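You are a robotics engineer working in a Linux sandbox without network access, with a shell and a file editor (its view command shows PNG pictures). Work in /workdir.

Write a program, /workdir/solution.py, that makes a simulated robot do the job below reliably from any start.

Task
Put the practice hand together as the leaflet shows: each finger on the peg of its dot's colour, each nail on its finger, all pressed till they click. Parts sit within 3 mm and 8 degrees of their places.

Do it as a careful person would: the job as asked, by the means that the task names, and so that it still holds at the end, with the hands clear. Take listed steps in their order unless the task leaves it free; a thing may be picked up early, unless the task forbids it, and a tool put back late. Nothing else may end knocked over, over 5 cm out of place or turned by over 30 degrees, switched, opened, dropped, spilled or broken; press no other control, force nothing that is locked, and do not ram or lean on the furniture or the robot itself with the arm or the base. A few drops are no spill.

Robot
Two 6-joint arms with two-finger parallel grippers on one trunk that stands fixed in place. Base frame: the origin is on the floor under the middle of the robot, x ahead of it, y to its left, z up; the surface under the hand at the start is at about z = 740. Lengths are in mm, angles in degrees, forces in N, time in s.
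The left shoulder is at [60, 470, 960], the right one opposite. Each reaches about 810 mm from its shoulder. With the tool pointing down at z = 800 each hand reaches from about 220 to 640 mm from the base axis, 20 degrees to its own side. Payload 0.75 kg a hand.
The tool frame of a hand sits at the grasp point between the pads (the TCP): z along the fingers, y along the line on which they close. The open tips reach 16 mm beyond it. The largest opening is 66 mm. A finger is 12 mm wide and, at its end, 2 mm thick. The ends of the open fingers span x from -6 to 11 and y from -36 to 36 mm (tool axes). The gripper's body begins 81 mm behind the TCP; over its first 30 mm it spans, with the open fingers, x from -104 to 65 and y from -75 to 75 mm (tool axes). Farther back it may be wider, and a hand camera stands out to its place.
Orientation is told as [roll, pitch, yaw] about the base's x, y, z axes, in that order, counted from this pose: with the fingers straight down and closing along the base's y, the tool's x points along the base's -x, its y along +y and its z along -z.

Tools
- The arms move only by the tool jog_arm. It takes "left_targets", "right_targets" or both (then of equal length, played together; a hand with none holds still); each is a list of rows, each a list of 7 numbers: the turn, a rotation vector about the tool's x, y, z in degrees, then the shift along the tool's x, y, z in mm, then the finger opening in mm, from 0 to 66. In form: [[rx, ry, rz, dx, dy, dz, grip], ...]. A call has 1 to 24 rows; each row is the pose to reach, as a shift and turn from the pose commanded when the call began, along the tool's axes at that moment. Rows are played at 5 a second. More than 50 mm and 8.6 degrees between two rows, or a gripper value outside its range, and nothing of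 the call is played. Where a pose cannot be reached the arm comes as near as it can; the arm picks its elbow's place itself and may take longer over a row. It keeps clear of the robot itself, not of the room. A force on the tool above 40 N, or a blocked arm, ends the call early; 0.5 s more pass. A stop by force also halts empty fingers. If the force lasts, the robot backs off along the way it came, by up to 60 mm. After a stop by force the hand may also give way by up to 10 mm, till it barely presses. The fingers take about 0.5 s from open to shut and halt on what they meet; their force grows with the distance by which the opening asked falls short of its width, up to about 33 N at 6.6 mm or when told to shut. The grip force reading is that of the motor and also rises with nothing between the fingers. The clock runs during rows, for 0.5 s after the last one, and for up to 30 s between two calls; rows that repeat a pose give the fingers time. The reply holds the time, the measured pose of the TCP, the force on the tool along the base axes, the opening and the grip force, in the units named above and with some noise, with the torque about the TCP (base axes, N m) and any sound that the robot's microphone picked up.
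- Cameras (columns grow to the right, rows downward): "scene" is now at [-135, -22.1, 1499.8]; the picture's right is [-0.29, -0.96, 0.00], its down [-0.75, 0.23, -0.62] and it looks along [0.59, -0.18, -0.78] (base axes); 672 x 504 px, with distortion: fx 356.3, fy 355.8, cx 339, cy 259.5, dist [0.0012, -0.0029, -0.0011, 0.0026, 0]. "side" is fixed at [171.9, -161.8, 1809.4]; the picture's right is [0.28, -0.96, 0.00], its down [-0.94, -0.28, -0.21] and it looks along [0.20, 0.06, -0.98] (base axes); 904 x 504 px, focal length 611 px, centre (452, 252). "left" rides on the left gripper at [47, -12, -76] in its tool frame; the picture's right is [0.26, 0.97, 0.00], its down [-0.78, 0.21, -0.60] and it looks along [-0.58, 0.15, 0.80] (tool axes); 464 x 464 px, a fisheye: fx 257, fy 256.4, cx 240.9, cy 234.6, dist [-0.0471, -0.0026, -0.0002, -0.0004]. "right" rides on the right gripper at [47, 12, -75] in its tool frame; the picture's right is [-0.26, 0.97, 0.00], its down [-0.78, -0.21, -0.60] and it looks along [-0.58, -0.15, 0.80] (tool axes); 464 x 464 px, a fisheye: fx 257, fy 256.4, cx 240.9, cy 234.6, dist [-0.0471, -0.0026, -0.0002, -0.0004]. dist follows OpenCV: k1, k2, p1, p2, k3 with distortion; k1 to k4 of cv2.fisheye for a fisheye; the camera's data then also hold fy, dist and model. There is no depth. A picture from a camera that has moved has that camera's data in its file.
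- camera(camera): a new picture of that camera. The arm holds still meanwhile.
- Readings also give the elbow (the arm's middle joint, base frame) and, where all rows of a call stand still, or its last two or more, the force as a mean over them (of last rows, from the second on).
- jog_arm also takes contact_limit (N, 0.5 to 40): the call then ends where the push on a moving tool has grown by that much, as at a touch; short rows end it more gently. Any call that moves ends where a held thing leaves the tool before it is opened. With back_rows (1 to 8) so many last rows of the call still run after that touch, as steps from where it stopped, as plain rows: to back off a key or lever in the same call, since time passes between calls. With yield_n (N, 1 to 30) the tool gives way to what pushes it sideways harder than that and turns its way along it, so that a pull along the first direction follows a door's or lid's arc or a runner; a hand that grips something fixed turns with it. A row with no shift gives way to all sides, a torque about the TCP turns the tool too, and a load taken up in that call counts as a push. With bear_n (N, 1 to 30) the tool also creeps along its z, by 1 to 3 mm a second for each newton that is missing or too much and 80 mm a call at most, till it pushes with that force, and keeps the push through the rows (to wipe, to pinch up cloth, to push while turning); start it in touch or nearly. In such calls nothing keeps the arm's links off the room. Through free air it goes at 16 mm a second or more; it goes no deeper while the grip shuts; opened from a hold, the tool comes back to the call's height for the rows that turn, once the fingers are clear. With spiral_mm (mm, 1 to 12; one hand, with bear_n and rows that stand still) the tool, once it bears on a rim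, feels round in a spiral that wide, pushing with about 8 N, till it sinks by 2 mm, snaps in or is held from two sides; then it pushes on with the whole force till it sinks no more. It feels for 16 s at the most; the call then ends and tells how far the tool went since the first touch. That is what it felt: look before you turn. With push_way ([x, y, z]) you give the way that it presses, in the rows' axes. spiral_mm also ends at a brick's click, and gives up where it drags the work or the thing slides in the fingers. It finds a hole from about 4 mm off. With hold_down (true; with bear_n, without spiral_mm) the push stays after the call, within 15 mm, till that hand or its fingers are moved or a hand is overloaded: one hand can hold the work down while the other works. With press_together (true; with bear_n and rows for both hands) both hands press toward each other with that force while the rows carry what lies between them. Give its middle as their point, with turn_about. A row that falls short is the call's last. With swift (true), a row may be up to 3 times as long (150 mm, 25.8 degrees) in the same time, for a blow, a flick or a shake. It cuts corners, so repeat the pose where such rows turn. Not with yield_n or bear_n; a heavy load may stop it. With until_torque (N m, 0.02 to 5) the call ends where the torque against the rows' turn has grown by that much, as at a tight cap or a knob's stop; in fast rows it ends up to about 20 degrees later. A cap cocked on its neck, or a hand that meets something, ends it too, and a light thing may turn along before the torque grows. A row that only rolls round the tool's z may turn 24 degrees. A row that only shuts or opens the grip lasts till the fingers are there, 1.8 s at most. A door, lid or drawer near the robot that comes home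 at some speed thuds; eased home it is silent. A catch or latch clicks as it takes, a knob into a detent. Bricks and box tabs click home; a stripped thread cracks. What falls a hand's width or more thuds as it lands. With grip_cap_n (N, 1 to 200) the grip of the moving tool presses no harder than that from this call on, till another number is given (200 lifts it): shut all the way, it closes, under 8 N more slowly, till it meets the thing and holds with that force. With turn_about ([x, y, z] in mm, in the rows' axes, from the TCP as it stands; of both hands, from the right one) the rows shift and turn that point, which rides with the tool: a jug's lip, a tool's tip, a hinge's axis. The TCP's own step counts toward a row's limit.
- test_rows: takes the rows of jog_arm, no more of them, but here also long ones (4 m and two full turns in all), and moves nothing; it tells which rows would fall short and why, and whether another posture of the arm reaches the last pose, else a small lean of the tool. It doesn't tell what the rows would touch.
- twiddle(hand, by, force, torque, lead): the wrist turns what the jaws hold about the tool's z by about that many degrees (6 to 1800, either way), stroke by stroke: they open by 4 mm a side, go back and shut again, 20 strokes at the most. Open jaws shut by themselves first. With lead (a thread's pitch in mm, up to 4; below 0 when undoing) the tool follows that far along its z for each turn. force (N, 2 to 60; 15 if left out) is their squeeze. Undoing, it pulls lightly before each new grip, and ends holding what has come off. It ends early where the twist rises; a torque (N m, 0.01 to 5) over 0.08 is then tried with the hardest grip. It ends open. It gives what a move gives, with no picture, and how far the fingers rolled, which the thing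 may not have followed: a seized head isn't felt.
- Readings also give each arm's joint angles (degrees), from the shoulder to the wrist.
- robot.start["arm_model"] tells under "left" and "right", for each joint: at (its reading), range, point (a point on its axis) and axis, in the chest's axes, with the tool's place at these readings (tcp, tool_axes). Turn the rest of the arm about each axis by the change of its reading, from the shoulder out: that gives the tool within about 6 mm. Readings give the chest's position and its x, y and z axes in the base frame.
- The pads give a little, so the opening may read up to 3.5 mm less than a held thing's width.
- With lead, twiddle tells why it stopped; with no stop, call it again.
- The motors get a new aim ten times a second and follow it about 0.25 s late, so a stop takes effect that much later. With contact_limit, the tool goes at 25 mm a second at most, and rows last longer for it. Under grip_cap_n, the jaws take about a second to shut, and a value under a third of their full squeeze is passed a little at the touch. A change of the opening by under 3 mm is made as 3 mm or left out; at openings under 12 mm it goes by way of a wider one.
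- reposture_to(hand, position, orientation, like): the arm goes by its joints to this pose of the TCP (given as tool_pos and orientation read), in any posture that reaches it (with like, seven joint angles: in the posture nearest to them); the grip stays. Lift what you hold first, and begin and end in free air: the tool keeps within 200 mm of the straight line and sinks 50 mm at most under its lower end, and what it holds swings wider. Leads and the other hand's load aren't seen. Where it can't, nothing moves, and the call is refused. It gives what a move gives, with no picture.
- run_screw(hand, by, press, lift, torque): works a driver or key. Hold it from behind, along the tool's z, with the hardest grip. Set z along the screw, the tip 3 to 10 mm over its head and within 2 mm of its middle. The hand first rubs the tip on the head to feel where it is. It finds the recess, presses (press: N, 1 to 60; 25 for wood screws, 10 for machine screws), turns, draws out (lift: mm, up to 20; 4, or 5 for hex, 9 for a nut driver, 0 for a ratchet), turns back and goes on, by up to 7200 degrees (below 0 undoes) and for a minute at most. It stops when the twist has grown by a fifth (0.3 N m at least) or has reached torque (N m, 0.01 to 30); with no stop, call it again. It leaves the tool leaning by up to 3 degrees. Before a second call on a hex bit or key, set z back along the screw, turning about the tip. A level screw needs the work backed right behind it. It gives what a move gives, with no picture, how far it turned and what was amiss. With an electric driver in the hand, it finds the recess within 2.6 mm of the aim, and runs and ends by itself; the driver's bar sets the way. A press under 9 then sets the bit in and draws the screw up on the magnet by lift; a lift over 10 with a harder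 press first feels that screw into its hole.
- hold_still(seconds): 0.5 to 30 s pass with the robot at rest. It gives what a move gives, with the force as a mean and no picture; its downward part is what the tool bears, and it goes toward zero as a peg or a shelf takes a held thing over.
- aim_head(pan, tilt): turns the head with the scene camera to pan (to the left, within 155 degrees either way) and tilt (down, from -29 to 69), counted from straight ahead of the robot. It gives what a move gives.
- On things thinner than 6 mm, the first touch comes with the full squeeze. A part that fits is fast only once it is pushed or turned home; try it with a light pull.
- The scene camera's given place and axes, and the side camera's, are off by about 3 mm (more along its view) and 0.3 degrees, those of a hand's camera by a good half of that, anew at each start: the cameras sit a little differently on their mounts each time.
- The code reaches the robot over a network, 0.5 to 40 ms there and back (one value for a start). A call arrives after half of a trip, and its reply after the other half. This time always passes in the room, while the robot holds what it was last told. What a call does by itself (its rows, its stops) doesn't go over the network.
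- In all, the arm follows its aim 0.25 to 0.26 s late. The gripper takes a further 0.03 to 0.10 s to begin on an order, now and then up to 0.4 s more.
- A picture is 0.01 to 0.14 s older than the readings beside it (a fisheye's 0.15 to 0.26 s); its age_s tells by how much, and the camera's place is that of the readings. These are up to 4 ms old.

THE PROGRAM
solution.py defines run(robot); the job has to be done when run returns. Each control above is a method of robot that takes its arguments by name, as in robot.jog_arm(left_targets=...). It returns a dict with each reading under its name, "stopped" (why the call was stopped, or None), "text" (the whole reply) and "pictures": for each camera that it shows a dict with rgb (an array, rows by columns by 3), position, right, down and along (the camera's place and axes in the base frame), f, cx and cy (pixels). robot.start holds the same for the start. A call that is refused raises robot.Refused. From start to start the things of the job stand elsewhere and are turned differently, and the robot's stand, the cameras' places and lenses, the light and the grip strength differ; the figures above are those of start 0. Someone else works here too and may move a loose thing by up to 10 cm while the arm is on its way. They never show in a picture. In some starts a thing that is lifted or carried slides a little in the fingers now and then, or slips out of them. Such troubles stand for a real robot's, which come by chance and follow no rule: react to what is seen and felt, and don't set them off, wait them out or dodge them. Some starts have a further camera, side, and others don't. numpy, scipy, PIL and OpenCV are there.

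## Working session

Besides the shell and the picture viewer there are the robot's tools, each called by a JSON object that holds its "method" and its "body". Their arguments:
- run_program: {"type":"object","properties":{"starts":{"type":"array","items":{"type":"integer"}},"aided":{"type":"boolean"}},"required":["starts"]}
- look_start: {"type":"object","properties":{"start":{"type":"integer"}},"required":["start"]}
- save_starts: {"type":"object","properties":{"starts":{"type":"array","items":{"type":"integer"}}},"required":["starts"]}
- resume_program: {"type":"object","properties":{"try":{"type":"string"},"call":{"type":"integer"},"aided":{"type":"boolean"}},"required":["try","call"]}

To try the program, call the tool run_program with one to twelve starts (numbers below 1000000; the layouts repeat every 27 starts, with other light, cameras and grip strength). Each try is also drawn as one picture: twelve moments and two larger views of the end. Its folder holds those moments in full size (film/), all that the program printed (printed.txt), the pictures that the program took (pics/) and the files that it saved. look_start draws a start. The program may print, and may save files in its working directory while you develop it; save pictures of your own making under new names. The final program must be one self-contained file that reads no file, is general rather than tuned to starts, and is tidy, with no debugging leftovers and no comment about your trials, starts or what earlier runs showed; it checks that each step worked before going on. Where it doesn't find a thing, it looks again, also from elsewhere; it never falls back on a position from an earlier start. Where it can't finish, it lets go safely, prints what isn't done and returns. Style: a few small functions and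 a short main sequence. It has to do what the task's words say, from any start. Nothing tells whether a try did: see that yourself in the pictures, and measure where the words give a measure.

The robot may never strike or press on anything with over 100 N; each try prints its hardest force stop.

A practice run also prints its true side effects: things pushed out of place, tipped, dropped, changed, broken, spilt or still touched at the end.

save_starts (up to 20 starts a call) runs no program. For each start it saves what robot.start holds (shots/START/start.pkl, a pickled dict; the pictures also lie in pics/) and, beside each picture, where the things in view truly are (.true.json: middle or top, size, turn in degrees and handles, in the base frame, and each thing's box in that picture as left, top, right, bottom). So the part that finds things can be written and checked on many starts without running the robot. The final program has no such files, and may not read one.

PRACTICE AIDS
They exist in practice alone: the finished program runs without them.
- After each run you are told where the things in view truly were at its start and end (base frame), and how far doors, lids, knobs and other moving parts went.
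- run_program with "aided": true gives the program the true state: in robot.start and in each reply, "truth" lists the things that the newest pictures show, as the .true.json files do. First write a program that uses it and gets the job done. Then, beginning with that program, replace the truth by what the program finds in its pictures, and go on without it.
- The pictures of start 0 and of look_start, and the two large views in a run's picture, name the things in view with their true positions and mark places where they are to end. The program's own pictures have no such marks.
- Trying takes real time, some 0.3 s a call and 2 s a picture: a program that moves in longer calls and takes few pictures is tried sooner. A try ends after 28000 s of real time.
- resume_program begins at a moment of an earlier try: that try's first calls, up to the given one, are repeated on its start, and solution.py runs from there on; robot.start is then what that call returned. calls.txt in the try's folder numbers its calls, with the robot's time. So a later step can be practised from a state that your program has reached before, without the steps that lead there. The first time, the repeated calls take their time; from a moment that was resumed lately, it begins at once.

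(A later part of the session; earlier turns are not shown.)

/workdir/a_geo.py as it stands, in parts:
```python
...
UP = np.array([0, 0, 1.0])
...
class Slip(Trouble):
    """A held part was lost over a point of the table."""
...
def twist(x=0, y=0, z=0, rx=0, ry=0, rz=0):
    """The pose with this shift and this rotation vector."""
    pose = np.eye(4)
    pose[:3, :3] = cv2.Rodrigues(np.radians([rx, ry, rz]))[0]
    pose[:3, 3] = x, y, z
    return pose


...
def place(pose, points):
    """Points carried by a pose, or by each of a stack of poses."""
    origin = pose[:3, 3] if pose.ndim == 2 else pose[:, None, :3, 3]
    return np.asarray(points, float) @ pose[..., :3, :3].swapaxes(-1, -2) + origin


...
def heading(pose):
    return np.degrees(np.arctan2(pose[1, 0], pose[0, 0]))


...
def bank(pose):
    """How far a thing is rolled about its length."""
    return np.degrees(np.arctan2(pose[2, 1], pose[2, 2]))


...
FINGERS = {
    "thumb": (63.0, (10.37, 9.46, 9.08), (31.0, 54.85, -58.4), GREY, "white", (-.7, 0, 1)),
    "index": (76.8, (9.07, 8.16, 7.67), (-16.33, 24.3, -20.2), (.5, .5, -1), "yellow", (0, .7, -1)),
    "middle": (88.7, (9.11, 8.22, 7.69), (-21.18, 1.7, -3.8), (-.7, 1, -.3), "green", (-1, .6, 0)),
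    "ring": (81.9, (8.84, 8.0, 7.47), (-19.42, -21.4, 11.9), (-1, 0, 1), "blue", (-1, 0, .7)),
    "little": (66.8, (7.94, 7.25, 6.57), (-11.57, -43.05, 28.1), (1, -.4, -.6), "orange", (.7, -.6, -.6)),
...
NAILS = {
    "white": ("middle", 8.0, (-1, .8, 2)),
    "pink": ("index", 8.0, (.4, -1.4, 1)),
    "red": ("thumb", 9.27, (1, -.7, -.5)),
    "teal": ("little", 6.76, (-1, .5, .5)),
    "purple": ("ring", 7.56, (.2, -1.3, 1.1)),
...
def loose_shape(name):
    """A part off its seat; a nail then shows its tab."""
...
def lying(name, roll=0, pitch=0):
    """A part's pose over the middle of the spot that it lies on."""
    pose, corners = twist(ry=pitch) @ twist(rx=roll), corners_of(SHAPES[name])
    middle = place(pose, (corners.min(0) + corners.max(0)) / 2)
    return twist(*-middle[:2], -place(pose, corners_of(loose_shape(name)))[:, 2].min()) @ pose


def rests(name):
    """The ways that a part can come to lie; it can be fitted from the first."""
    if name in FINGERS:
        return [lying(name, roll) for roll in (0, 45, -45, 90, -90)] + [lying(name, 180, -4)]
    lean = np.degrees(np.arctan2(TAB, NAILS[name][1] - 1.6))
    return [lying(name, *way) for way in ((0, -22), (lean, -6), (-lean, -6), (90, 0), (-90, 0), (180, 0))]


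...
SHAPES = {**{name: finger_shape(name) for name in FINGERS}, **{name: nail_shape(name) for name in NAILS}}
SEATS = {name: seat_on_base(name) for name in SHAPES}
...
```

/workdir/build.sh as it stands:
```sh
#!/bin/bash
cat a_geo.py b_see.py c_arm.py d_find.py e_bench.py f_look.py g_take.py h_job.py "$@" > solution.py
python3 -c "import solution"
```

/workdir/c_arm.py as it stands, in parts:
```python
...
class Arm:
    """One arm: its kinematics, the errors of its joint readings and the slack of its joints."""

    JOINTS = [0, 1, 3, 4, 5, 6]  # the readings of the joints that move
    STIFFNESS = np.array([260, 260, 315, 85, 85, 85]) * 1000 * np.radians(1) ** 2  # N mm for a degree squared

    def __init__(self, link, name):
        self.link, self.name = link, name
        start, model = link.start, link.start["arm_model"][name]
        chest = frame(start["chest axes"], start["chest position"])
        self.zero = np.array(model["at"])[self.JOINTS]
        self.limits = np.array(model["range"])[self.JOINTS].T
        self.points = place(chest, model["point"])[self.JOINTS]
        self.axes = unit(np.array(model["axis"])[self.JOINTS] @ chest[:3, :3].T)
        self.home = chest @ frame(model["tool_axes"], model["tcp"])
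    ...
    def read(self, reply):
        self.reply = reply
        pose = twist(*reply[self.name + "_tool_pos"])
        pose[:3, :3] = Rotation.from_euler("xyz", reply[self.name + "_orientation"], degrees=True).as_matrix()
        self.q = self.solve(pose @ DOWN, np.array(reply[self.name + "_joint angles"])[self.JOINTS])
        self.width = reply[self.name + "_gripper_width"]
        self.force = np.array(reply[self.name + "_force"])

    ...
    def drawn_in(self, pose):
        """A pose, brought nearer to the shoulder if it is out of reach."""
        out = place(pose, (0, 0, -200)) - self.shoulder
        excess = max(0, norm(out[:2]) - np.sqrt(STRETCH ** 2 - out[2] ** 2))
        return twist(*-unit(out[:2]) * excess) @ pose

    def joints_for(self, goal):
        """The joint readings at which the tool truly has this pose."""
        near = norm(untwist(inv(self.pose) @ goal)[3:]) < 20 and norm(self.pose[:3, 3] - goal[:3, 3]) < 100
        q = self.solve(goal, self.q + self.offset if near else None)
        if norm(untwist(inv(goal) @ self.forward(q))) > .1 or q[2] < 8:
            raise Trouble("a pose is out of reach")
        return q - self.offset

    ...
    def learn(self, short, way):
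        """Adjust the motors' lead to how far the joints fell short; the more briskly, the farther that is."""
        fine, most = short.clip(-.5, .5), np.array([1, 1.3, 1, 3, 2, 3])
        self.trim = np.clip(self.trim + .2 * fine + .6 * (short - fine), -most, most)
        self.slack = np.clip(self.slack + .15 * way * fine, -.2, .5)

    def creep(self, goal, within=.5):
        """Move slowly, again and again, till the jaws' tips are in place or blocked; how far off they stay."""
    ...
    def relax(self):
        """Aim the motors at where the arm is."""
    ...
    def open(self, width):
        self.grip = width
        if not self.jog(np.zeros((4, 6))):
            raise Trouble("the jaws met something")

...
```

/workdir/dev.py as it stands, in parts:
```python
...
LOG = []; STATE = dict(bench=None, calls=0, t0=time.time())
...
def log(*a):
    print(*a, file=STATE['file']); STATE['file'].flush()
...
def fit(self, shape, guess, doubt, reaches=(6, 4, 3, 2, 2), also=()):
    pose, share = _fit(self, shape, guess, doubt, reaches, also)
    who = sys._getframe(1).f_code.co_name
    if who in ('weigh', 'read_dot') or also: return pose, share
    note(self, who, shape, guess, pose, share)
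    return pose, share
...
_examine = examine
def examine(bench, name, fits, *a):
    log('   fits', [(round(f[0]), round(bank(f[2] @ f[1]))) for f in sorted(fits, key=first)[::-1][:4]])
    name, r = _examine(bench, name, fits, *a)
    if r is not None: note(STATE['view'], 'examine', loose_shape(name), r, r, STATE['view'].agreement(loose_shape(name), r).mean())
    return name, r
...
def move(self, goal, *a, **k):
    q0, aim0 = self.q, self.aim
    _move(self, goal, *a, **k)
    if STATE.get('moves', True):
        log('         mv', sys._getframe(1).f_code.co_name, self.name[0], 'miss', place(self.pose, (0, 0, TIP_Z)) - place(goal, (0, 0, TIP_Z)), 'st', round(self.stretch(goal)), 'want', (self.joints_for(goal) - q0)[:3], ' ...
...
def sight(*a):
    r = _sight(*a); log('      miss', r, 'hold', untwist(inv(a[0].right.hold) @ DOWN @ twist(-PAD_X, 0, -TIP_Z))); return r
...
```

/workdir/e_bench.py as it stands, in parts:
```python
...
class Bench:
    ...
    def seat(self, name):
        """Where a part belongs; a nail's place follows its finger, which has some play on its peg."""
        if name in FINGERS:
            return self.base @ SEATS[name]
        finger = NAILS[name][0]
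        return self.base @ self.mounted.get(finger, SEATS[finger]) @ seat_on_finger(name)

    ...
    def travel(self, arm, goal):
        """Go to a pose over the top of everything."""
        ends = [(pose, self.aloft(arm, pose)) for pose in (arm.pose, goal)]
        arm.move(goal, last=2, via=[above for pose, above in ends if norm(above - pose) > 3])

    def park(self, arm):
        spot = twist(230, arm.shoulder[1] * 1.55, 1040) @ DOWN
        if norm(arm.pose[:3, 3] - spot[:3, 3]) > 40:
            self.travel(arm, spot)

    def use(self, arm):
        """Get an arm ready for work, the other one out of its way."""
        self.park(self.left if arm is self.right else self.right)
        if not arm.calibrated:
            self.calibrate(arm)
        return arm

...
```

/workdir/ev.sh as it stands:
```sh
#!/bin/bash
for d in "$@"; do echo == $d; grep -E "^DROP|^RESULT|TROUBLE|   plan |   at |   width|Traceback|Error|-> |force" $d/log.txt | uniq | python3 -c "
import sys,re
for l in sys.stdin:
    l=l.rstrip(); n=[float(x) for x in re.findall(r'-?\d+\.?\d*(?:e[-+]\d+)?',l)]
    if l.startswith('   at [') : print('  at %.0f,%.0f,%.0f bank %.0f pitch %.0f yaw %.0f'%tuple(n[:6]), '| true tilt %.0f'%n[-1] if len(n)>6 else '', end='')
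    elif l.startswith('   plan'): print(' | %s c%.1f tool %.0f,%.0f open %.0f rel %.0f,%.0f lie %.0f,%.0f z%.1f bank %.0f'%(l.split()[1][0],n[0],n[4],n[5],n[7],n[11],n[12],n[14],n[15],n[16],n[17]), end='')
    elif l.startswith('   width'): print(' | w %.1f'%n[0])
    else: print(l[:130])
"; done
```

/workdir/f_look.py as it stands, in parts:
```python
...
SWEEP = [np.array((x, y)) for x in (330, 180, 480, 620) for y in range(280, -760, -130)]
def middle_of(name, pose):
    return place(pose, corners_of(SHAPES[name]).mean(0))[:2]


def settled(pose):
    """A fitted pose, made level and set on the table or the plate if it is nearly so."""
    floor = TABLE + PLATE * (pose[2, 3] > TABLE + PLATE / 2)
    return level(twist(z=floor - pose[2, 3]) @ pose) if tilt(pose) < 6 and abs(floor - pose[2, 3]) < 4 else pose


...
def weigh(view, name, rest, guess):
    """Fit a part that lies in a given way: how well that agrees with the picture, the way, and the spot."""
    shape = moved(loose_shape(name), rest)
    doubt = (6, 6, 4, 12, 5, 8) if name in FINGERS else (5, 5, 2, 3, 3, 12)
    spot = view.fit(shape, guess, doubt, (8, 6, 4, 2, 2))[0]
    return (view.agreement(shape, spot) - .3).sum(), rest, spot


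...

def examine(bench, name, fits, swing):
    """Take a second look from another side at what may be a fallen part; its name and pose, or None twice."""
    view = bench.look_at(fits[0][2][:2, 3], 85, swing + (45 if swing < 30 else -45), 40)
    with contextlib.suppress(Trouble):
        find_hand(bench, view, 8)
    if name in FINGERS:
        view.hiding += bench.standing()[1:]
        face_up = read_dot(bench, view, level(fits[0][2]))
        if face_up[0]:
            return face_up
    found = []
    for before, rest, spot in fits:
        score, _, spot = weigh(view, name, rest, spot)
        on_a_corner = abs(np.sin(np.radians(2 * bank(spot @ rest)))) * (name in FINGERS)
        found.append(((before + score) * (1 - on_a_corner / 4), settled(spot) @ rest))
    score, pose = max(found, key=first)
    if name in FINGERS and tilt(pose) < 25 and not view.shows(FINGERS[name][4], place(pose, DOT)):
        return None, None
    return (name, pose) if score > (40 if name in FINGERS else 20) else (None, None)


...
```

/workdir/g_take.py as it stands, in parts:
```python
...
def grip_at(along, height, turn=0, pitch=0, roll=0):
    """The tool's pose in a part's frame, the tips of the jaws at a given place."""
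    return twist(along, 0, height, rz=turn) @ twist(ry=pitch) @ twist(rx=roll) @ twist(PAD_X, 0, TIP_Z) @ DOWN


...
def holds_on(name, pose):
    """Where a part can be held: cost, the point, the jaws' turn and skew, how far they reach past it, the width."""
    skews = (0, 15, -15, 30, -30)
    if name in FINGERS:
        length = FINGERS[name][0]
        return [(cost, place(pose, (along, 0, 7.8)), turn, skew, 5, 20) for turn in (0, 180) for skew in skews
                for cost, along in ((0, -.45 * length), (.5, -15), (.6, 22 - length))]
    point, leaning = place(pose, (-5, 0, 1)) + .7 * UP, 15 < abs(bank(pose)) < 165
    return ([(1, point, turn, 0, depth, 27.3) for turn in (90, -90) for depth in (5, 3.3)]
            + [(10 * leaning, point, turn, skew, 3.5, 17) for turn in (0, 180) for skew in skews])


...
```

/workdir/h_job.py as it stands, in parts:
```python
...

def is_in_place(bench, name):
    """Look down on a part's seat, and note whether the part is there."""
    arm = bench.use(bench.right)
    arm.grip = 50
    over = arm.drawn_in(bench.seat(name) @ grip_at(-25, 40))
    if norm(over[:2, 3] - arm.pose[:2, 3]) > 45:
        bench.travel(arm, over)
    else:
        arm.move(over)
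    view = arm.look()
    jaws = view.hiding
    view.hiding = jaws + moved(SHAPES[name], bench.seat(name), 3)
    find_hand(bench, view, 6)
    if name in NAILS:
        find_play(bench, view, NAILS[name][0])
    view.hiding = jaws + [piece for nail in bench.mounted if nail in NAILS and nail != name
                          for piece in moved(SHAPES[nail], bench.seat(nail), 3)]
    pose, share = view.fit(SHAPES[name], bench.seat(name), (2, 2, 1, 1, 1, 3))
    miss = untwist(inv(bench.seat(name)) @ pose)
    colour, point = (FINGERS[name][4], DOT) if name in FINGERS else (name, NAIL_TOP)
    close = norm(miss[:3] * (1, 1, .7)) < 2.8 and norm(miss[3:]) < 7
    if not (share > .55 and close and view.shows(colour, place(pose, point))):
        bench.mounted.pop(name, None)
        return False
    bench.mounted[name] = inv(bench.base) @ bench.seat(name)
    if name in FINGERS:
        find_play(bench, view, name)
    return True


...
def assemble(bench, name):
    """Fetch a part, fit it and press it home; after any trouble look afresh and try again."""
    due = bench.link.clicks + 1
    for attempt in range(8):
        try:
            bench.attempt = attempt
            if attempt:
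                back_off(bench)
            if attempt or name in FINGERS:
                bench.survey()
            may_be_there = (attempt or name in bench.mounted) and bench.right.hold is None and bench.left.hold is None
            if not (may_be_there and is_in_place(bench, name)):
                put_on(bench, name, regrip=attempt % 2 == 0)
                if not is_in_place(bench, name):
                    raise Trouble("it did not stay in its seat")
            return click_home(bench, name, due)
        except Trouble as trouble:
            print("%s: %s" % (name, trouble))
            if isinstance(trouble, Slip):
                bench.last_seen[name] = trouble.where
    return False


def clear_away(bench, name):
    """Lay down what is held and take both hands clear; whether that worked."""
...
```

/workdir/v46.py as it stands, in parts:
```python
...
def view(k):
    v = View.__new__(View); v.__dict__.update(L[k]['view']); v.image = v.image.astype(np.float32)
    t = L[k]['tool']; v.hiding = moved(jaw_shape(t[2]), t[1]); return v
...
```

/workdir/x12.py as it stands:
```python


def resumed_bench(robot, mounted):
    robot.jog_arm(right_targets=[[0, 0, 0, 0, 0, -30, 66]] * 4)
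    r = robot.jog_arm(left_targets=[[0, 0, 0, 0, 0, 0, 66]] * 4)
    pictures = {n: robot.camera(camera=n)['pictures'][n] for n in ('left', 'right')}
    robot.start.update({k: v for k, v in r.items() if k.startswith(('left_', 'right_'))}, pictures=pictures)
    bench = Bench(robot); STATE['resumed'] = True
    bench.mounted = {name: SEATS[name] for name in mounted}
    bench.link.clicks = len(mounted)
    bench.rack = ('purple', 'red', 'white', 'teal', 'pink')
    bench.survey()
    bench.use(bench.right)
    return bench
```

View /workdir/view/a.png

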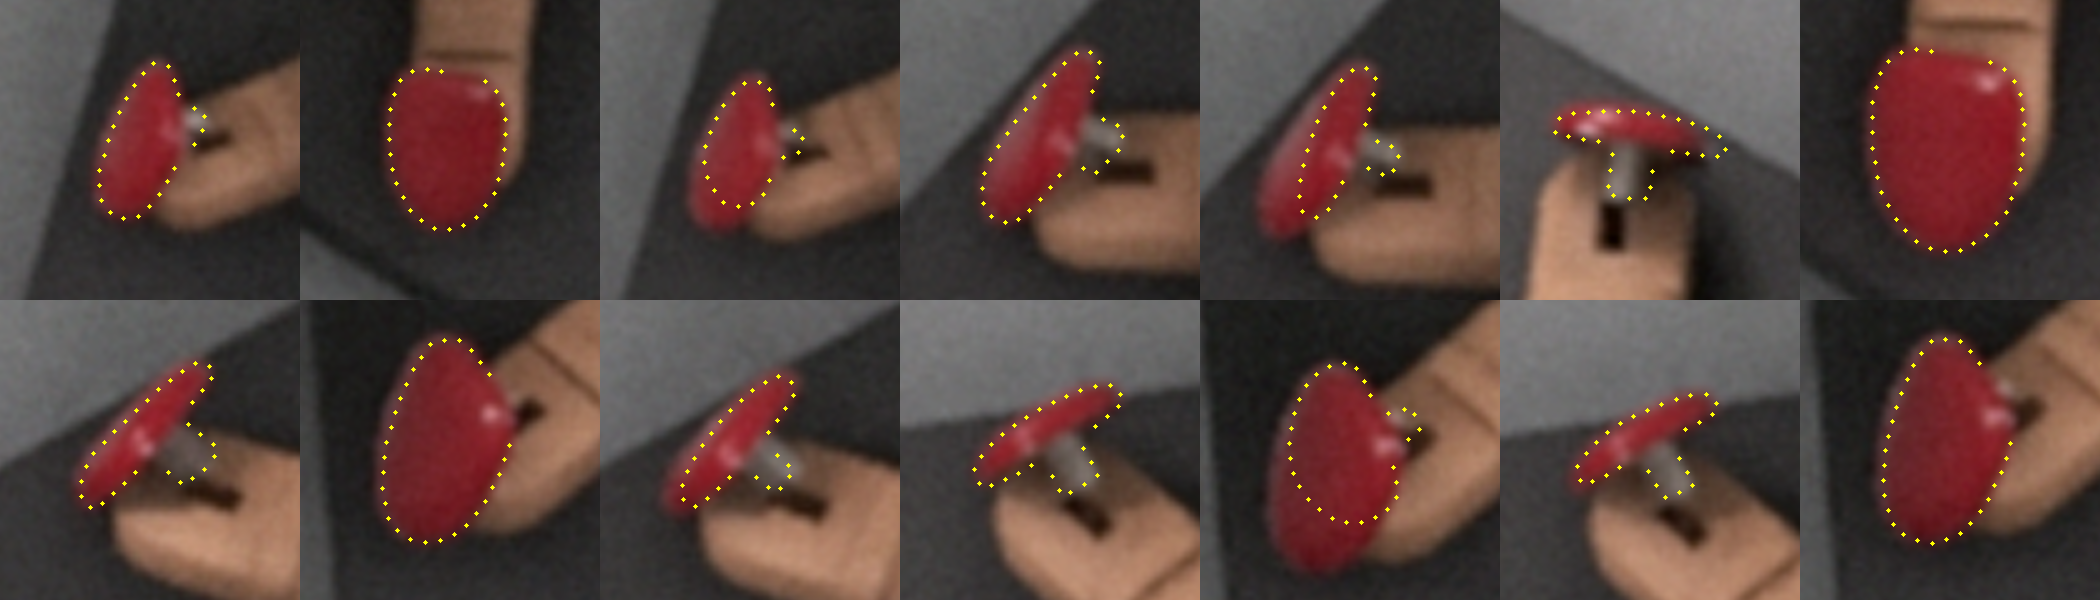

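```bash
cd /workdir && python3 - <<'EOF'
def sub(f, old, new):
    s = open(f).read(); assert s.count(old) == 1, (f, old, s.count(old)); open(f, 'w').write(s.replace(old, new))
sub('a_geo.py', "for way in ((0, -22), (lean, -6), (-lean, -6), (90, 0), (-90, 0), (180, 0))]",
    "for way in ((0, -22), (lean, -6), (-lean, -6), (90, 0), (-90, 0), (180, 0), (0, -58))]")
sub('f_look.py', '''def examine(bench, name, fits, swing):
    """Take a second look from another side at what may be a fallen part; its name and pose, or None twice."""
''', '''def weigh_leaning(before, view, name, guess):
    """Like weigh, for a part that may lean on something: its attitude comes from a second view."""
    pose = view.fit(loose_shape(name), guess, (8, 8, 8, 30, 30, 30), (14, 10, 8, 6, 4, 3, 2, 2), [before])[0]
    rest = lying(name, bank(pose), -np.degrees(np.arcsin(pose[2, 0])))
    score, rest, spot = weigh(before, name, rest, pose @ inv(rest))
    return score - 12, rest, spot


def examine(bench, name, before, fits, swing):
    """Take a second look from another side at what may be a fallen part; its name and pose, or None twice."""
''')
sub('f_look.py', '''    found = []
    for before, rest, spot in fits:
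        score, _, spot = weigh(view, name, rest, spot)
        on_a_corner = abs(np.sin(np.radians(2 * bank(spot @ rest)))) * (name in FINGERS)
        found.append(((before + score) * (1 - on_a_corner / 4), settled(spot) @ rest))
''', '''    found = []
    for score, rest, spot in fits + [weigh_leaning(before, view, name, spot @ rest) for _, rest, spot in fits]:
        more, _, spot = weigh(view, name, rest, spot)
        on_a_corner = abs(np.sin(np.radians(2 * bank(spot @ rest)))) * (name in FINGERS)
        found.append(((score + more) * (1 - on_a_corner / 4), settled(spot) @ rest))
''')
sub('f_look.py', "examine(bench, name, fits, swing)\n            if", "examine(bench, name, view, fits, swing)\n            if")
sub('g_take.py', '''    point, leaning = place(pose, (-5, 0, 1)) + .7 * UP, 15 < abs(bank(pose)) < 165
    return ([(1, point, turn, 0, depth, 27.3) for turn in (90, -90) for depth in (5, 3.3)]
''', '''    steep, leaning = abs(pose[2, 0]) > .55, abs(pose[2, 1]) > .26
    point = place(pose, (-5 + 5 * steep * pose[2, 0], 0, 1)) + .7 * UP
    return ([(1 + 10 * steep, point, turn, 0, depth, 27.3) for turn in (90, -90) for depth in (5, 3.3)]
''')
sub('e_bench.py', '''        arm.move(goal, last=2, via=[above for pose, above in ends if norm(above - pose) > 3])
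''', '''        arm.move(goal, last=2, via=[above for pose, above in ends if norm(above - pose) > 3])
        if arm.has_strayed(goal):
            arm.trim = np.zeros(6)
            arm.relax()
            arm.move(goal)
''')
sub('c_arm.py', '''        fine, most = short.clip(-.5, .5), np.array([1, 1.3, 1, 3, 2, 3])
        self.trim = np.clip(self.trim + .2 * fine + .6 * (short - fine), -most, most)
        self.slack = np.clip(self.slack + .15 * way * fine, -.2, .5)
''', '''        fine = short.clip(-.5, .5)
        self.trim = np.clip(self.trim + .2 * fine + .6 * (short - fine), -self.MOST_TRIM, self.MOST_TRIM)
        self.slack = np.clip(self.slack + .15 * way * fine, -.2, .5)

    def has_strayed(self, goal):
        """Whether the motors' aim is farther from where it should be than the trim can make good."""
        short = self.joints_for(goal) - self.q
        return (np.maximum(np.abs(short + self.trim), np.abs(self.trim) + .3) > self.MOST_TRIM).any()
''')
sub('c_arm.py', '''degree squared
''', '''degree squared
    MOST_TRIM = np.array([1, 1.3, 1.3, 3, 2, 3])
''')
sub('h_job.py', '''def is_in_place(bench, name):
    """Look down on a part's seat, and note whether the part is there."""
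    arm = bench.use(bench.right)
    arm.grip = 50
    over = arm.drawn_in(bench.seat(name) @ grip_at(-25, 40))
''', '''def is_in_place(bench, name, aslant=False):
    """Look down on a part's seat, along it or aslant, and note whether the part is there."""
    arm = bench.use(bench.right)
    arm.grip = 50
    swing = np.copysign(60, -heading(SEATS[name]) - 30) * aslant
    over = arm.drawn_in(bench.seat(name) @ twist(rz=swing) @ grip_at(-25, 40))
''')
sub('h_job.py', "if not (may_be_there and is_in_place(bench, name)):", "if not (may_be_there and is_in_place(bench, name) and is_in_place(bench, name, name in NAILS)):")
sub('dev.py', "def examine(bench, name, fits, *a):", "def examine(bench, name, before, fits, *a):")
sub('dev.py', "_examine(bench, name, fits, *a)", "_examine(bench, name, before, fits, *a)")
EOF
cat > x13.py <<'EOF'


def main(robot):
    bench = resumed_bench(robot, [*FINGERS, 'white', 'pink'])
    bench.last_seen['red'] = middle_of('red', bench.seat('red'))
    for name in ('white', 'pink'): is_in_place(bench, name, True)
    is_in_place(bench, 'red', True)
    log('RESULT', assemble(bench, 'red'))
    for name in ('teal', 'purple'): log('RESULT', assemble(bench, name))
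    for name in NAILS: is_in_place(bench, name, True)
    clear_away(bench, 'red')
EOF
./build.sh dev.py x12.py x13.py
```

```text
(no output)
```

{"method": "resume_program", "body": {"try": "061_start2088", "call": 518, "aided": true}}

```text
start 2088: the program ran to its end; ended at 1327 s after 198 calls; force stops 0; side effects: none; picture: runs/063_start2088/film.png
truly, at the start (base frame, mm): practice thumb middle [467.0, 107.0, 748.0], turned 164.0 degrees; red false nail middle [340.0, -485.0, 768.0], turned -33.0 degrees; practice index finger middle [357.0, 312.0, 748.0], turned 7.0 degrees; pink false nail middle [341.0, -366.0, 768.0], turned -71.0 degrees; practice middle finger middle [291.0, 109.0, 748.0], turned 21.0 degrees; white false nail middle [339.0, -446.0, 768.0], turned -87.0 degrees; practice ring finger middle [254.0, 248.0, 748.0], turned 171.0 degrees; purple false nail middle [338.0, -525.0, 768.0], turned -103.0 degrees; practice little finger middle [378.0, 64.0, 748.0], turned 149.0 degrees; teal false nail middle [341.0, -405.0, 768.0], turned -119.0 degrees; practice hand base middle [420.0, -150.0, 766.0], turned -90.0 degrees
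truly, at the end (base frame, mm): practice thumb middle [436.0, -70.0, 762.0], turned -90.0 degrees; red false nail middle [422.0, -48.0, 764.0], turned -89.0 degrees; practice index finger middle [369.0, -113.0, 762.0], turned -90.0 degrees; pink false nail middle [337.0, -102.0, 764.0], turned -89.0 degrees; practice middle finger middle [356.0, -146.0, 762.0], turned -90.0 degrees; white false nail middle [316.0, -143.0, 764.0], turned -91.0 degrees; practice ring finger middle [362.0, -179.0, 762.0], turned -90.0 degrees; purple false nail middle [326.0, -186.0, 764.0], turned -91.0 degrees; practice little finger middle [381.0, -208.0, 762.0], turned -90.0 degrees; teal false nail middle [355.0, -221.0, 764.0], turned -91.0 degrees; nail holder middle [347.0, -446.0, 755.0], turned -92.0 degrees
```

```bash
cd /workdir && ./ev.sh runs/063_start2088; grep -E "is_in_place (red|white|pink|teal|purple) 0|fits|refit" runs/063_start2088/log.txt
```

```text
== runs/063_start2088
   -> True clicks 7 of 7 askew [ 0.09 -0.08] [('white false nail', [316.0, -143.0, 764.0], -91.0, 0), ('practice hand base', [420.
   -> True clicks 7 of 7 askew [-0.3   0.34] [('pink false nail', [337.0, -102.0, 764.0], -89.0, 0), ('practice hand base', [420.0
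   -> False clicks 7 of 7 askew [ 0. -0.] [('red false nail', [422.0, -43.0, 767.0], -119.0, 62), ('practice hand base', [420.0, -
   at None [([422.0, -43.0, 767.0], -119.0, 62)]
  at 421,-42,771 bank -1 pitch -63 yaw -67 | true tilt 62 | r c0.2 tool 0,0 open 27 rel -2,-54 lie 423,-325 z746.8 bank -0 | w 17.6
  at 423,-322,747 bank -0 pitch -22 yaw -62 | true tilt 22 | w 17.6
   -> True clicks 8 of 8 askew [-0.61  0.94] [('red false nail', [422.0, -48.0, 764.0], -89.0, 0), ('practice hand base', [420.0, 
RESULT True
 | w 12.8
   -> True clicks 9 of 9 askew [ 0.15 -0.22] [('teal false nail', [355.0, -221.0, 764.0], -91.0, 0), ('practice hand base', [420.0
RESULT True
 | w 14.4
   -> True clicks 10 of 10 askew [ 0.23 -0.23] [('purple false nail', [326.0, -186.0, 764.0], -91.0, 0), ('practice hand base', [4
RESULT True
   -> True clicks 10 of 10 askew [ 0. -0.] [('white false nail', [316.0, -143.0, 764.0], -91.0, 0), ('practice hand base', [420.0,
   -> True clicks 10 of 10 askew [-0.5   0.57] [('pink false nail', [337.0, -102.0, 764.0], -89.0, 0), ('practice hand base', [420
   -> True clicks 10 of 10 askew [-1.02  1.59] [('red false nail', [422.0, -48.0, 764.0], -89.0, 0), ('practice hand base', [420.0
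   -> True clicks 10 of 10 askew [ 0.07 -0.1 ] [('teal false nail', [355.0, -221.0, 764.0], -91.0, 0), ('practice hand base', [420
   -> True clicks 10 of 10 askew [ 0.18 -0.18] [('purple false nail', [326.0, -186.0, 764.0], -91.0, 0), ('practice hand base', [4
   [9] is_in_place red 0.28 n43 [-0.69  0.76  0.11  0.03 -0.07  0.71]
   fits [(6, 90), (2, -1), (0, 1), (-2, 0)]
   fits [(10, 41), (8, 39), (6, 0), (5, 39)]
   [15] refit other 0.82 n34 [ 0.1  -0.11  0.18 -0.    0.04  3.72]
   [15] refit other 0.87 n33 [-0.97  0.07 -2.94 -0.18  1.32  1.87]
   [16] refit other 0.76 n37 [ 0.45  0.5  -0.38 -0.01  0.05 -3.33]
   [16] refit other 0.81 n37 [-0.95  0.22 -2.39 -0.01  1.23  0.58]
   fits [(26, 0), (22, 0), (18, 180), (7, 91)]
   [19] refit other 1.00 n49 [ 1.24  0.95 -0.63 -0.01  0.01  4.04]
   [19] refit other 1.00 n49 [-0.26  0.07  0.27 -0.46  2.09  0.05]
   [20] refit other 1.00 n57 [ 0.84  1.43  0.48 -0.01  0.01  3.78]
   [20] refit other 1.00 n57 [-0.35  0.09  0.36 -0.36  1.72  0.13]
```

```bash
cd /workdir && cat > x14.py <<'EOF'


DROPPED = set()
DROP_NAMES = list(SHAPES)
_lower = lower_into_place
def lower_into_place(bench, name):
    if name in DROPPED or name not in DROP_NAMES:
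        return _lower(bench, name)
    DROPPED.add(name)
    arm = bench.right
    rng = np.random.default_rng(int(abs(bench.link.start['right_tool_pos'][0]) * 10) * 11 + list(SHAPES).index(name))
    tool = lambda h: twist(z=h) @ bench.seat(name) @ inv(arm.hold)
    bench.travel(arm, arm.drawn_in(tool(42))); sight(bench, name, 14)
    h = rng.uniform(10, 42); off = rng.normal(size=2) * h / 8
    arm.creep(arm.drawn_in(twist(*off) @ tool(h)), 1)
    log('DROP', name, 'height %.0f' % h, off)
    arm.hold = None
    arm.open(arm.width + 5)
    raise Slip(arm.pose[:2, 3])
_ex = examine
def examine(bench, name, before, fits, swing):
    r = _ex(bench, name, before, fits, swing)
    LOG[-1]['examine'] = dict(name=name, before=before.number, fits=fits, result=r, truth=STATE.get('truth'), base=bench.base, holder=bench.holder, rack=bench.rack, last_seen=dict(bench.last_seen), loose=list(bench.loose), leaflet=bench.leaflet)
    return r
SWEEP[:] = SWEEP[2:6]
EOF
./build.sh dev.py x14.py
```

```text
(no output)
```

{"method": "run_program", "body": {"starts": [2080,2081,2083,2085,2086,2089], "aided": true}}

```text
start 2080: the program ran to its end; ended at 7054 s after 2482 calls; force stops 2, the hardest at 41 N; side effects: none; picture: runs/064_start2080/film.png
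truly, at the start (base frame, mm): practice thumb middle [248.0, 152.0, 748.0], turned -140.0 degrees; red false nail middle [415.0, -537.0, 768.0], turned 4.0 degrees; practice index finger middle [509.0, -42.0, 748.0], turned 111.0 degrees; pink false nail middle [346.0, -441.0, 768.0], turned -34.0 degrees; practice middle finger middle [377.0, 195.0, 748.0], turned -28.0 degrees; white false nail middle [392.0, -506.0, 768.0], turned -50.0 degrees; practice ring finger middle [527.0, 46.0, 748.0], turned 56.0 degrees; purple false nail middle [438.0, -570.0, 768.0], turned -66.0 degrees; practice little finger middle [408.0, -17.0, 748.0], turned 29.0 degrees; teal false nail middle [368.0, -472.0, 768.0], turned -82.0 degrees; practice hand base middle [370.0, -250.0, 766.0], turned -90.0 degrees; practice hand leaflet middle [635.0, -373.0, 873.0], turned -97.0 degrees; nail holder middle [396.0, -502.0, 755.0], turned -54.0 degrees
truly, at the end (base frame, mm): practice thumb middle [386.0, -170.0, 762.0], turned -90.0 degrees; red false nail middle [372.0, -147.0, 764.0], turned -89.0 degrees; practice index finger middle [319.0, -214.0, 762.0], turned -90.0 degrees; pink false nail middle [287.0, -202.0, 764.0], turned -91.0 degrees; practice middle finger middle [306.0, -246.0, 762.0], turned -90.0 degrees; white false nail middle [186.0, -198.0, 745.0], turned -91.0 degrees; practice ring finger middle [312.0, -279.0, 762.0], turned -90.0 degrees; purple false nail middle [225.0, -279.0, 745.0], turned -158.0 degrees; practice little finger middle [331.0, -308.0, 762.0], turned -90.0 degrees; teal false nail middle [305.0, -321.0, 764.0], turned -91.0 degrees; nail holder middle [398.0, -502.0, 755.0], turned -54.0 degrees
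thumb: it slipped out of the jaws
index: it slipped out of the jaws
middle: it slipped out of the jaws
middle: it slipped out of the jaws
ring: it slipped out of the jaws
little: it slipped out of the jaws
white: it slipped out of the jaws
white: it is not to be seen
white: it is not to be seen
white: no hand can bring it to a better place
white: it is not to be seen
white: it is not to be seen
white: it is not to be seen
white: it is not to be seen
pink: it slipped out of the jaws
pink: the jaws do not get round it
pink: the jaws do not get round it
pink: the right arm met something
red: it slipped out of the jaws
red: it slipped out of the jaws
teal: it slipped out of the jaws
purple: it slipped out of the jaws
purple: no hand can bring it to a better place
purple: no hand can bring it to a better place
purple: no hand can bring it to a better place
purple: no hand can bring it to a better place
purple: no hand can bring it to a better place
purple: no hand can bring it to a better place
purple: no hand can bring it to a better place
white: it is not to be seen
white: no hand can bring it to a better place
white: it is not to be seen
white: it is not to be seen
white: it is not to be seen
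white: it is not where it was
white: it is not to be seen
white: no hand can bring it to a better place
purple: no hand can bring it to a better place
purple: no hand can bring it to a better place
purple: no hand can bring it to a better place
purple: no hand can bring it to a better place
purple: no hand can bring it to a better place
purple: no hand can bring it to a better place
purple: no hand can bring it to a better place
purple: no hand can bring it to a better place
not done: white, purple

start 2081: the program ran to its end; ended at 2724 s after 1340 calls; force stops 0; side effects: none; picture: runs/064_start2081/film.png
truly, at the start (base frame, mm): practice thumb middle [639.0, 135.0, 748.0], turned 174.0 degrees; red false nail middle [336.0, -493.0, 768.0], turned -66.0 degrees; practice index finger middle [320.0, 290.0, 748.0], turned 127.0 degrees; pink false nail middle [402.0, -394.0, 768.0], turned -104.0 degrees; practice middle finger middle [327.0, 123.0, 748.0], turned 9.0 degrees; white false nail middle [357.0, -460.0, 768.0], turned -120.0 degrees; practice ring finger middle [506.0, 89.0, 748.0], turned -137.0 degrees; purple false nail middle [312.0, -526.0, 768.0], turned -136.0 degrees; practice little finger middle [408.0, 95.0, 748.0], turned -68.0 degrees; teal false nail middle [380.0, -426.0, 768.0], turned -152.0 degrees; practice hand base middle [470.0, -150.0, 766.0], turned -90.0 degrees
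truly, at the end (base frame, mm): practice thumb middle [486.0, -70.0, 762.0], turned -90.0 degrees; red false nail middle [473.0, -48.0, 764.0], turned -89.0 degrees; practice index finger middle [420.0, -114.0, 762.0], turned -90.0 degrees; pink false nail middle [388.0, -103.0, 764.0], turned -89.0 degrees; practice middle finger middle [407.0, -146.0, 762.0], turned -90.0 degrees; white false nail middle [366.0, -143.0, 764.0], turned -91.0 degrees; practice ring finger middle [413.0, -179.0, 762.0], turned -90.0 degrees; purple false nail middle [377.0, -187.0, 764.0], turned -90.0 degrees; practice little finger middle [431.0, -208.0, 762.0], turned -90.0 degrees; teal false nail middle [405.0, -221.0, 764.0], turned -87.0 degrees; nail holder middle [363.0, -462.0, 755.0], turned -124.0 degrees
thumb: it slipped out of the jaws
index: it slipped out of the jaws
middle: it slipped out of the jaws
ring: it slipped out of the jaws
little: it slipped out of the jaws
white: it slipped out of the jaws
pink: it slipped out of the jaws
red: it slipped out of the jaws
teal: it slipped out of the jaws
purple: it slipped out of the jaws
purple: it does not come to lie well
all ten parts are in place and have clicked

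start 2083: the program ran to its end; ended at 2567 s after 1282 calls; force stops 0; side effects: none; picture: runs/064_start2083/film.png
truly, at the start (base frame, mm): practice thumb middle [284.0, 144.0, 748.0], turned 180.0 degrees; red false nail middle [282.0, -490.0, 768.0], turned -39.0 degrees; practice index finger middle [477.0, 283.0, 748.0], turned -57.0 degrees; pink false nail middle [295.0, -372.0, 768.0], turned -77.0 degrees; practice middle finger middle [235.0, -100.0, 748.0], turned -153.0 degrees; white false nail middle [285.0, -451.0, 768.0], turned -93.0 degrees; practice ring finger middle [422.0, 98.0, 748.0], turned 115.0 degrees; purple false nail middle [276.0, -530.0, 768.0], turned -109.0 degrees; practice little finger middle [435.0, -21.0, 748.0], turned 99.0 degrees; teal false nail middle [291.0, -410.0, 768.0], turned -125.0 degrees; practice hand base middle [420.0, -200.0, 766.0], turned -90.0 degrees; practice hand leaflet middle [696.0, -95.0, 873.0], turned -100.0 degrees; nail holder middle [291.0, -451.0, 755.0], turned -97.0 degrees
truly, at the end (base frame, mm): practice thumb middle [436.0, -120.0, 762.0], turned -92.0 degrees; red false nail middle [424.0, -97.0, 764.0], turned -92.0 degrees; practice index finger middle [369.0, -164.0, 762.0], turned -90.0 degrees; pink false nail middle [337.0, -152.0, 764.0], turned -89.0 degrees; practice middle finger middle [356.0, -196.0, 762.0], turned -89.0 degrees; white false nail middle [316.0, -194.0, 764.0], turned -89.0 degrees; practice ring finger middle [362.0, -229.0, 762.0], turned -90.0 degrees; purple false nail middle [326.0, -237.0, 764.0], turned -91.0 degrees; practice little finger middle [381.0, -258.0, 762.0], turned -90.0 degrees; teal false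 nail middle [355.0, -271.0, 764.0], turned -93.0 degrees; nail holder middle [294.0, -452.0, 755.0], turned -95.0 degrees
thumb: it slipped out of the jaws
index: it is not where it was
index: it slipped out of the jaws
middle: it slipped out of the jaws
ring: it slipped out of the jaws
little: it slipped out of the jaws
white: it slipped out of the jaws
pink: it slipped out of the jaws
pink: it does not come to lie well
red: it slipped out of the jaws
teal: it slipped out of the jaws
purple: it slipped out of the jaws
all ten parts are in place and have clicked

start 2085: the program ran to its end; ended at 2269 s after 1143 calls; force stops 0; side effects: none; picture: runs/064_start2085/film.png
truly, at the start (base frame, mm): practice thumb middle [409.0, 86.0, 748.0], turned -116.0 degrees; red false nail middle [316.0, -627.0, 768.0], turned -50.0 degrees; practice index finger middle [415.0, -93.0, 748.0], turned -70.0 degrees; pink false nail middle [352.0, -513.0, 768.0], turned -88.0 degrees; practice middle finger middle [595.0, -110.0, 748.0], turned -53.0 degrees; white false nail middle [327.0, -589.0, 768.0], turned -104.0 degrees; practice ring finger middle [515.0, -54.0, 748.0], turned -4.0 degrees; purple false nail middle [303.0, -664.0, 768.0], turned -120.0 degrees; practice little finger middle [263.0, -106.0, 748.0], turned -22.0 degrees; teal false nail middle [340.0, -550.0, 768.0], turned -136.0 degrees; practice hand base middle [470.0, -300.0, 766.0], turned -90.0 degrees; nail holder middle [333.0, -590.0, 755.0], turned -108.0 degrees; practice hand leaflet middle [784.0, -293.0, 873.0], turned -96.0 degrees
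truly, at the end (base frame, mm): practice thumb middle [486.0, -220.0, 762.0], turned -90.0 degrees; red false nail middle [472.0, -198.0, 764.0], turned -88.0 degrees; practice index finger middle [419.0, -264.0, 762.0], turned -89.0 degrees; pink false nail middle [387.0, -252.0, 764.0], turned -90.0 degrees; practice middle finger middle [406.0, -296.0, 762.0], turned -90.0 degrees; white false nail middle [366.0, -292.0, 764.0], turned -90.0 degrees; practice ring finger middle [412.0, -329.0, 762.0], turned -90.0 degrees; purple false nail middle [376.0, -337.0, 764.0], turned -90.0 degrees; practice little finger middle [430.0, -357.0, 762.0], turned -91.0 degrees; teal false nail middle [405.0, -370.0, 764.0], turned -91.0 degrees; nail holder middle [334.0, -591.0, 755.0], turned -108.0 degrees
thumb: it slipped out of the jaws
thumb: it slipped out of the jaws
index: it is not where it was
index: it slipped out of the jaws
middle: it slipped out of the jaws
ring: it slipped out of the jaws
little: it slipped out of the jaws
white: it slipped out of the jaws
pink: it slipped out of the jaws
pink: it slipped out of the jaws
red: it slipped out of the jaws
teal: it slipped out of the jaws
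purple: it slipped out of the jaws
all ten parts are in place and have clicked

start 2086: the program ran to its end; ended at 2664 s after 1309 calls; force stops 0; side effects: none; picture: runs/064_start2086/film.png
truly, at the start (base frame, mm): practice thumb middle [324.0, -13.0, 748.0], turned -26.0 degrees; red false nail middle [521.0, -546.0, 768.0], turned -1.0 degrees; practice index finger middle [301.0, 192.0, 748.0], turned 42.0 degrees; pink false nail middle [460.0, -444.0, 768.0], turned -39.0 degrees; practice middle finger middle [407.0, -12.0, 748.0], turned -8.0 degrees; white false nail middle [500.0, -513.0, 768.0], turned -55.0 degrees; practice ring finger middle [561.0, 157.0, 748.0], turned 49.0 degrees; purple false nail middle [540.0, -581.0, 768.0], turned -71.0 degrees; practice little finger middle [478.0, 271.0, 748.0], turned 152.0 degrees; teal false nail middle [480.0, -477.0, 768.0], turned -87.0 degrees; practice hand base middle [470.0, -200.0, 766.0], turned -90.0 degrees
truly, at the end (base frame, mm): practice thumb middle [485.0, -120.0, 762.0], turned -88.0 degrees; red false nail middle [471.0, -98.0, 764.0], turned -89.0 degrees; practice index finger middle [419.0, -163.0, 762.0], turned -90.0 degrees; pink false nail middle [387.0, -152.0, 764.0], turned -90.0 degrees; practice middle finger middle [406.0, -196.0, 762.0], turned -90.0 degrees; white false nail middle [366.0, -193.0, 764.0], turned -91.0 degrees; practice ring finger middle [412.0, -229.0, 762.0], turned -90.0 degrees; purple false nail middle [376.0, -236.0, 764.0], turned -91.0 degrees; practice little finger middle [431.0, -258.0, 762.0], turned -90.0 degrees; teal false nail middle [405.0, -271.0, 764.0], turned -91.0 degrees
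thumb: it slipped out of the jaws
index: it slipped out of the jaws
middle: it slipped out of the jaws
ring: it is not where it was
ring: it slipped out of the jaws
little: it slipped out of the jaws
white: it slipped out of the jaws
pink: it slipped out of the jaws
red: it slipped out of the jaws
teal: it slipped out of the jaws
purple: it slipped out of the jaws
all ten parts are in place and have clicked

start 2089: the program ran to its end; ended at 2410 s after 1199 calls; force stops 2, the hardest at 41 N; side effects: none; picture: runs/064_start2089/film.png
truly, at the start (base frame, mm): practice thumb middle [462.0, -66.0, 748.0], turned -90.0 degrees; red false nail middle [354.0, -639.0, 768.0], turned -16.0 degrees; practice index finger middle [593.0, 63.0, 748.0], turned 9.0 degrees; pink false nail middle [321.0, -524.0, 768.0], turned -54.0 degrees; practice middle finger middle [398.0, 49.0, 748.0], turned -2.0 degrees; white false nail middle [342.0, -601.0, 768.0], turned -70.0 degrees; practice ring finger middle [551.0, -126.0, 748.0], turned -78.0 degrees; purple false nail middle [364.0, -677.0, 768.0], turned -86.0 degrees; practice little finger middle [415.0, 171.0, 748.0], turned 50.0 degrees; teal false nail middle [332.0, -562.0, 768.0], turned -102.0 degrees; practice hand base middle [420.0, -300.0, 766.0], turned -90.0 degrees
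truly, at the end (base frame, mm): practice thumb middle [434.0, -221.0, 762.0], turned -87.0 degrees; red false nail middle [420.0, -199.0, 764.0], turned -87.0 degrees; practice index finger middle [368.0, -264.0, 762.0], turned -90.0 degrees; pink false nail middle [336.0, -253.0, 764.0], turned -91.0 degrees; practice middle finger middle [356.0, -297.0, 762.0], turned -90.0 degrees; white false nail middle [315.0, -294.0, 764.0], turned -90.0 degrees; practice ring finger middle [362.0, -331.0, 762.0], turned -89.0 degrees; purple false nail middle [285.0, -350.0, 745.0], turned -156.0 degrees; practice little finger middle [380.0, -359.0, 762.0], turned -89.0 degrees; teal false nail middle [355.0, -372.0, 764.0], turned -90.0 degrees; nail holder middle [348.0, -599.0, 755.0], turned -74.0 degrees
thumb: it slipped out of the jaws
index: it slipped out of the jaws
middle: it slipped out of the jaws
ring: it slipped out of the jaws
little: it slipped out of the jaws
white: it slipped out of the jaws
pink: it slipped out of the jaws
red: it slipped out of the jaws
red: the jaws missed it
red: it is not to be seen
teal: it slipped out of the jaws
teal: the jaws met something
teal: it is not to be seen
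purple: it slipped out of the jaws
purple: no hand can bring it to a better place
purple: no hand can bring it to a better place
purple: the right arm met something
purple: no hand can bring it to a better place
purple: no hand can bring it to a better place
purple: no hand can bring it to a better place
purple: no hand can bring it to a better place
purple: no hand can bring it to a better place
purple: no hand can bring it to a better place
purple: no hand can bring it to a better place
purple: no hand can bring it to a better place
purple: no hand can bring it to a better place
purple: no hand can bring it to a better place
purple: no hand can bring it to a better place
purple: no hand can bring it to a better place
not done: purple
```

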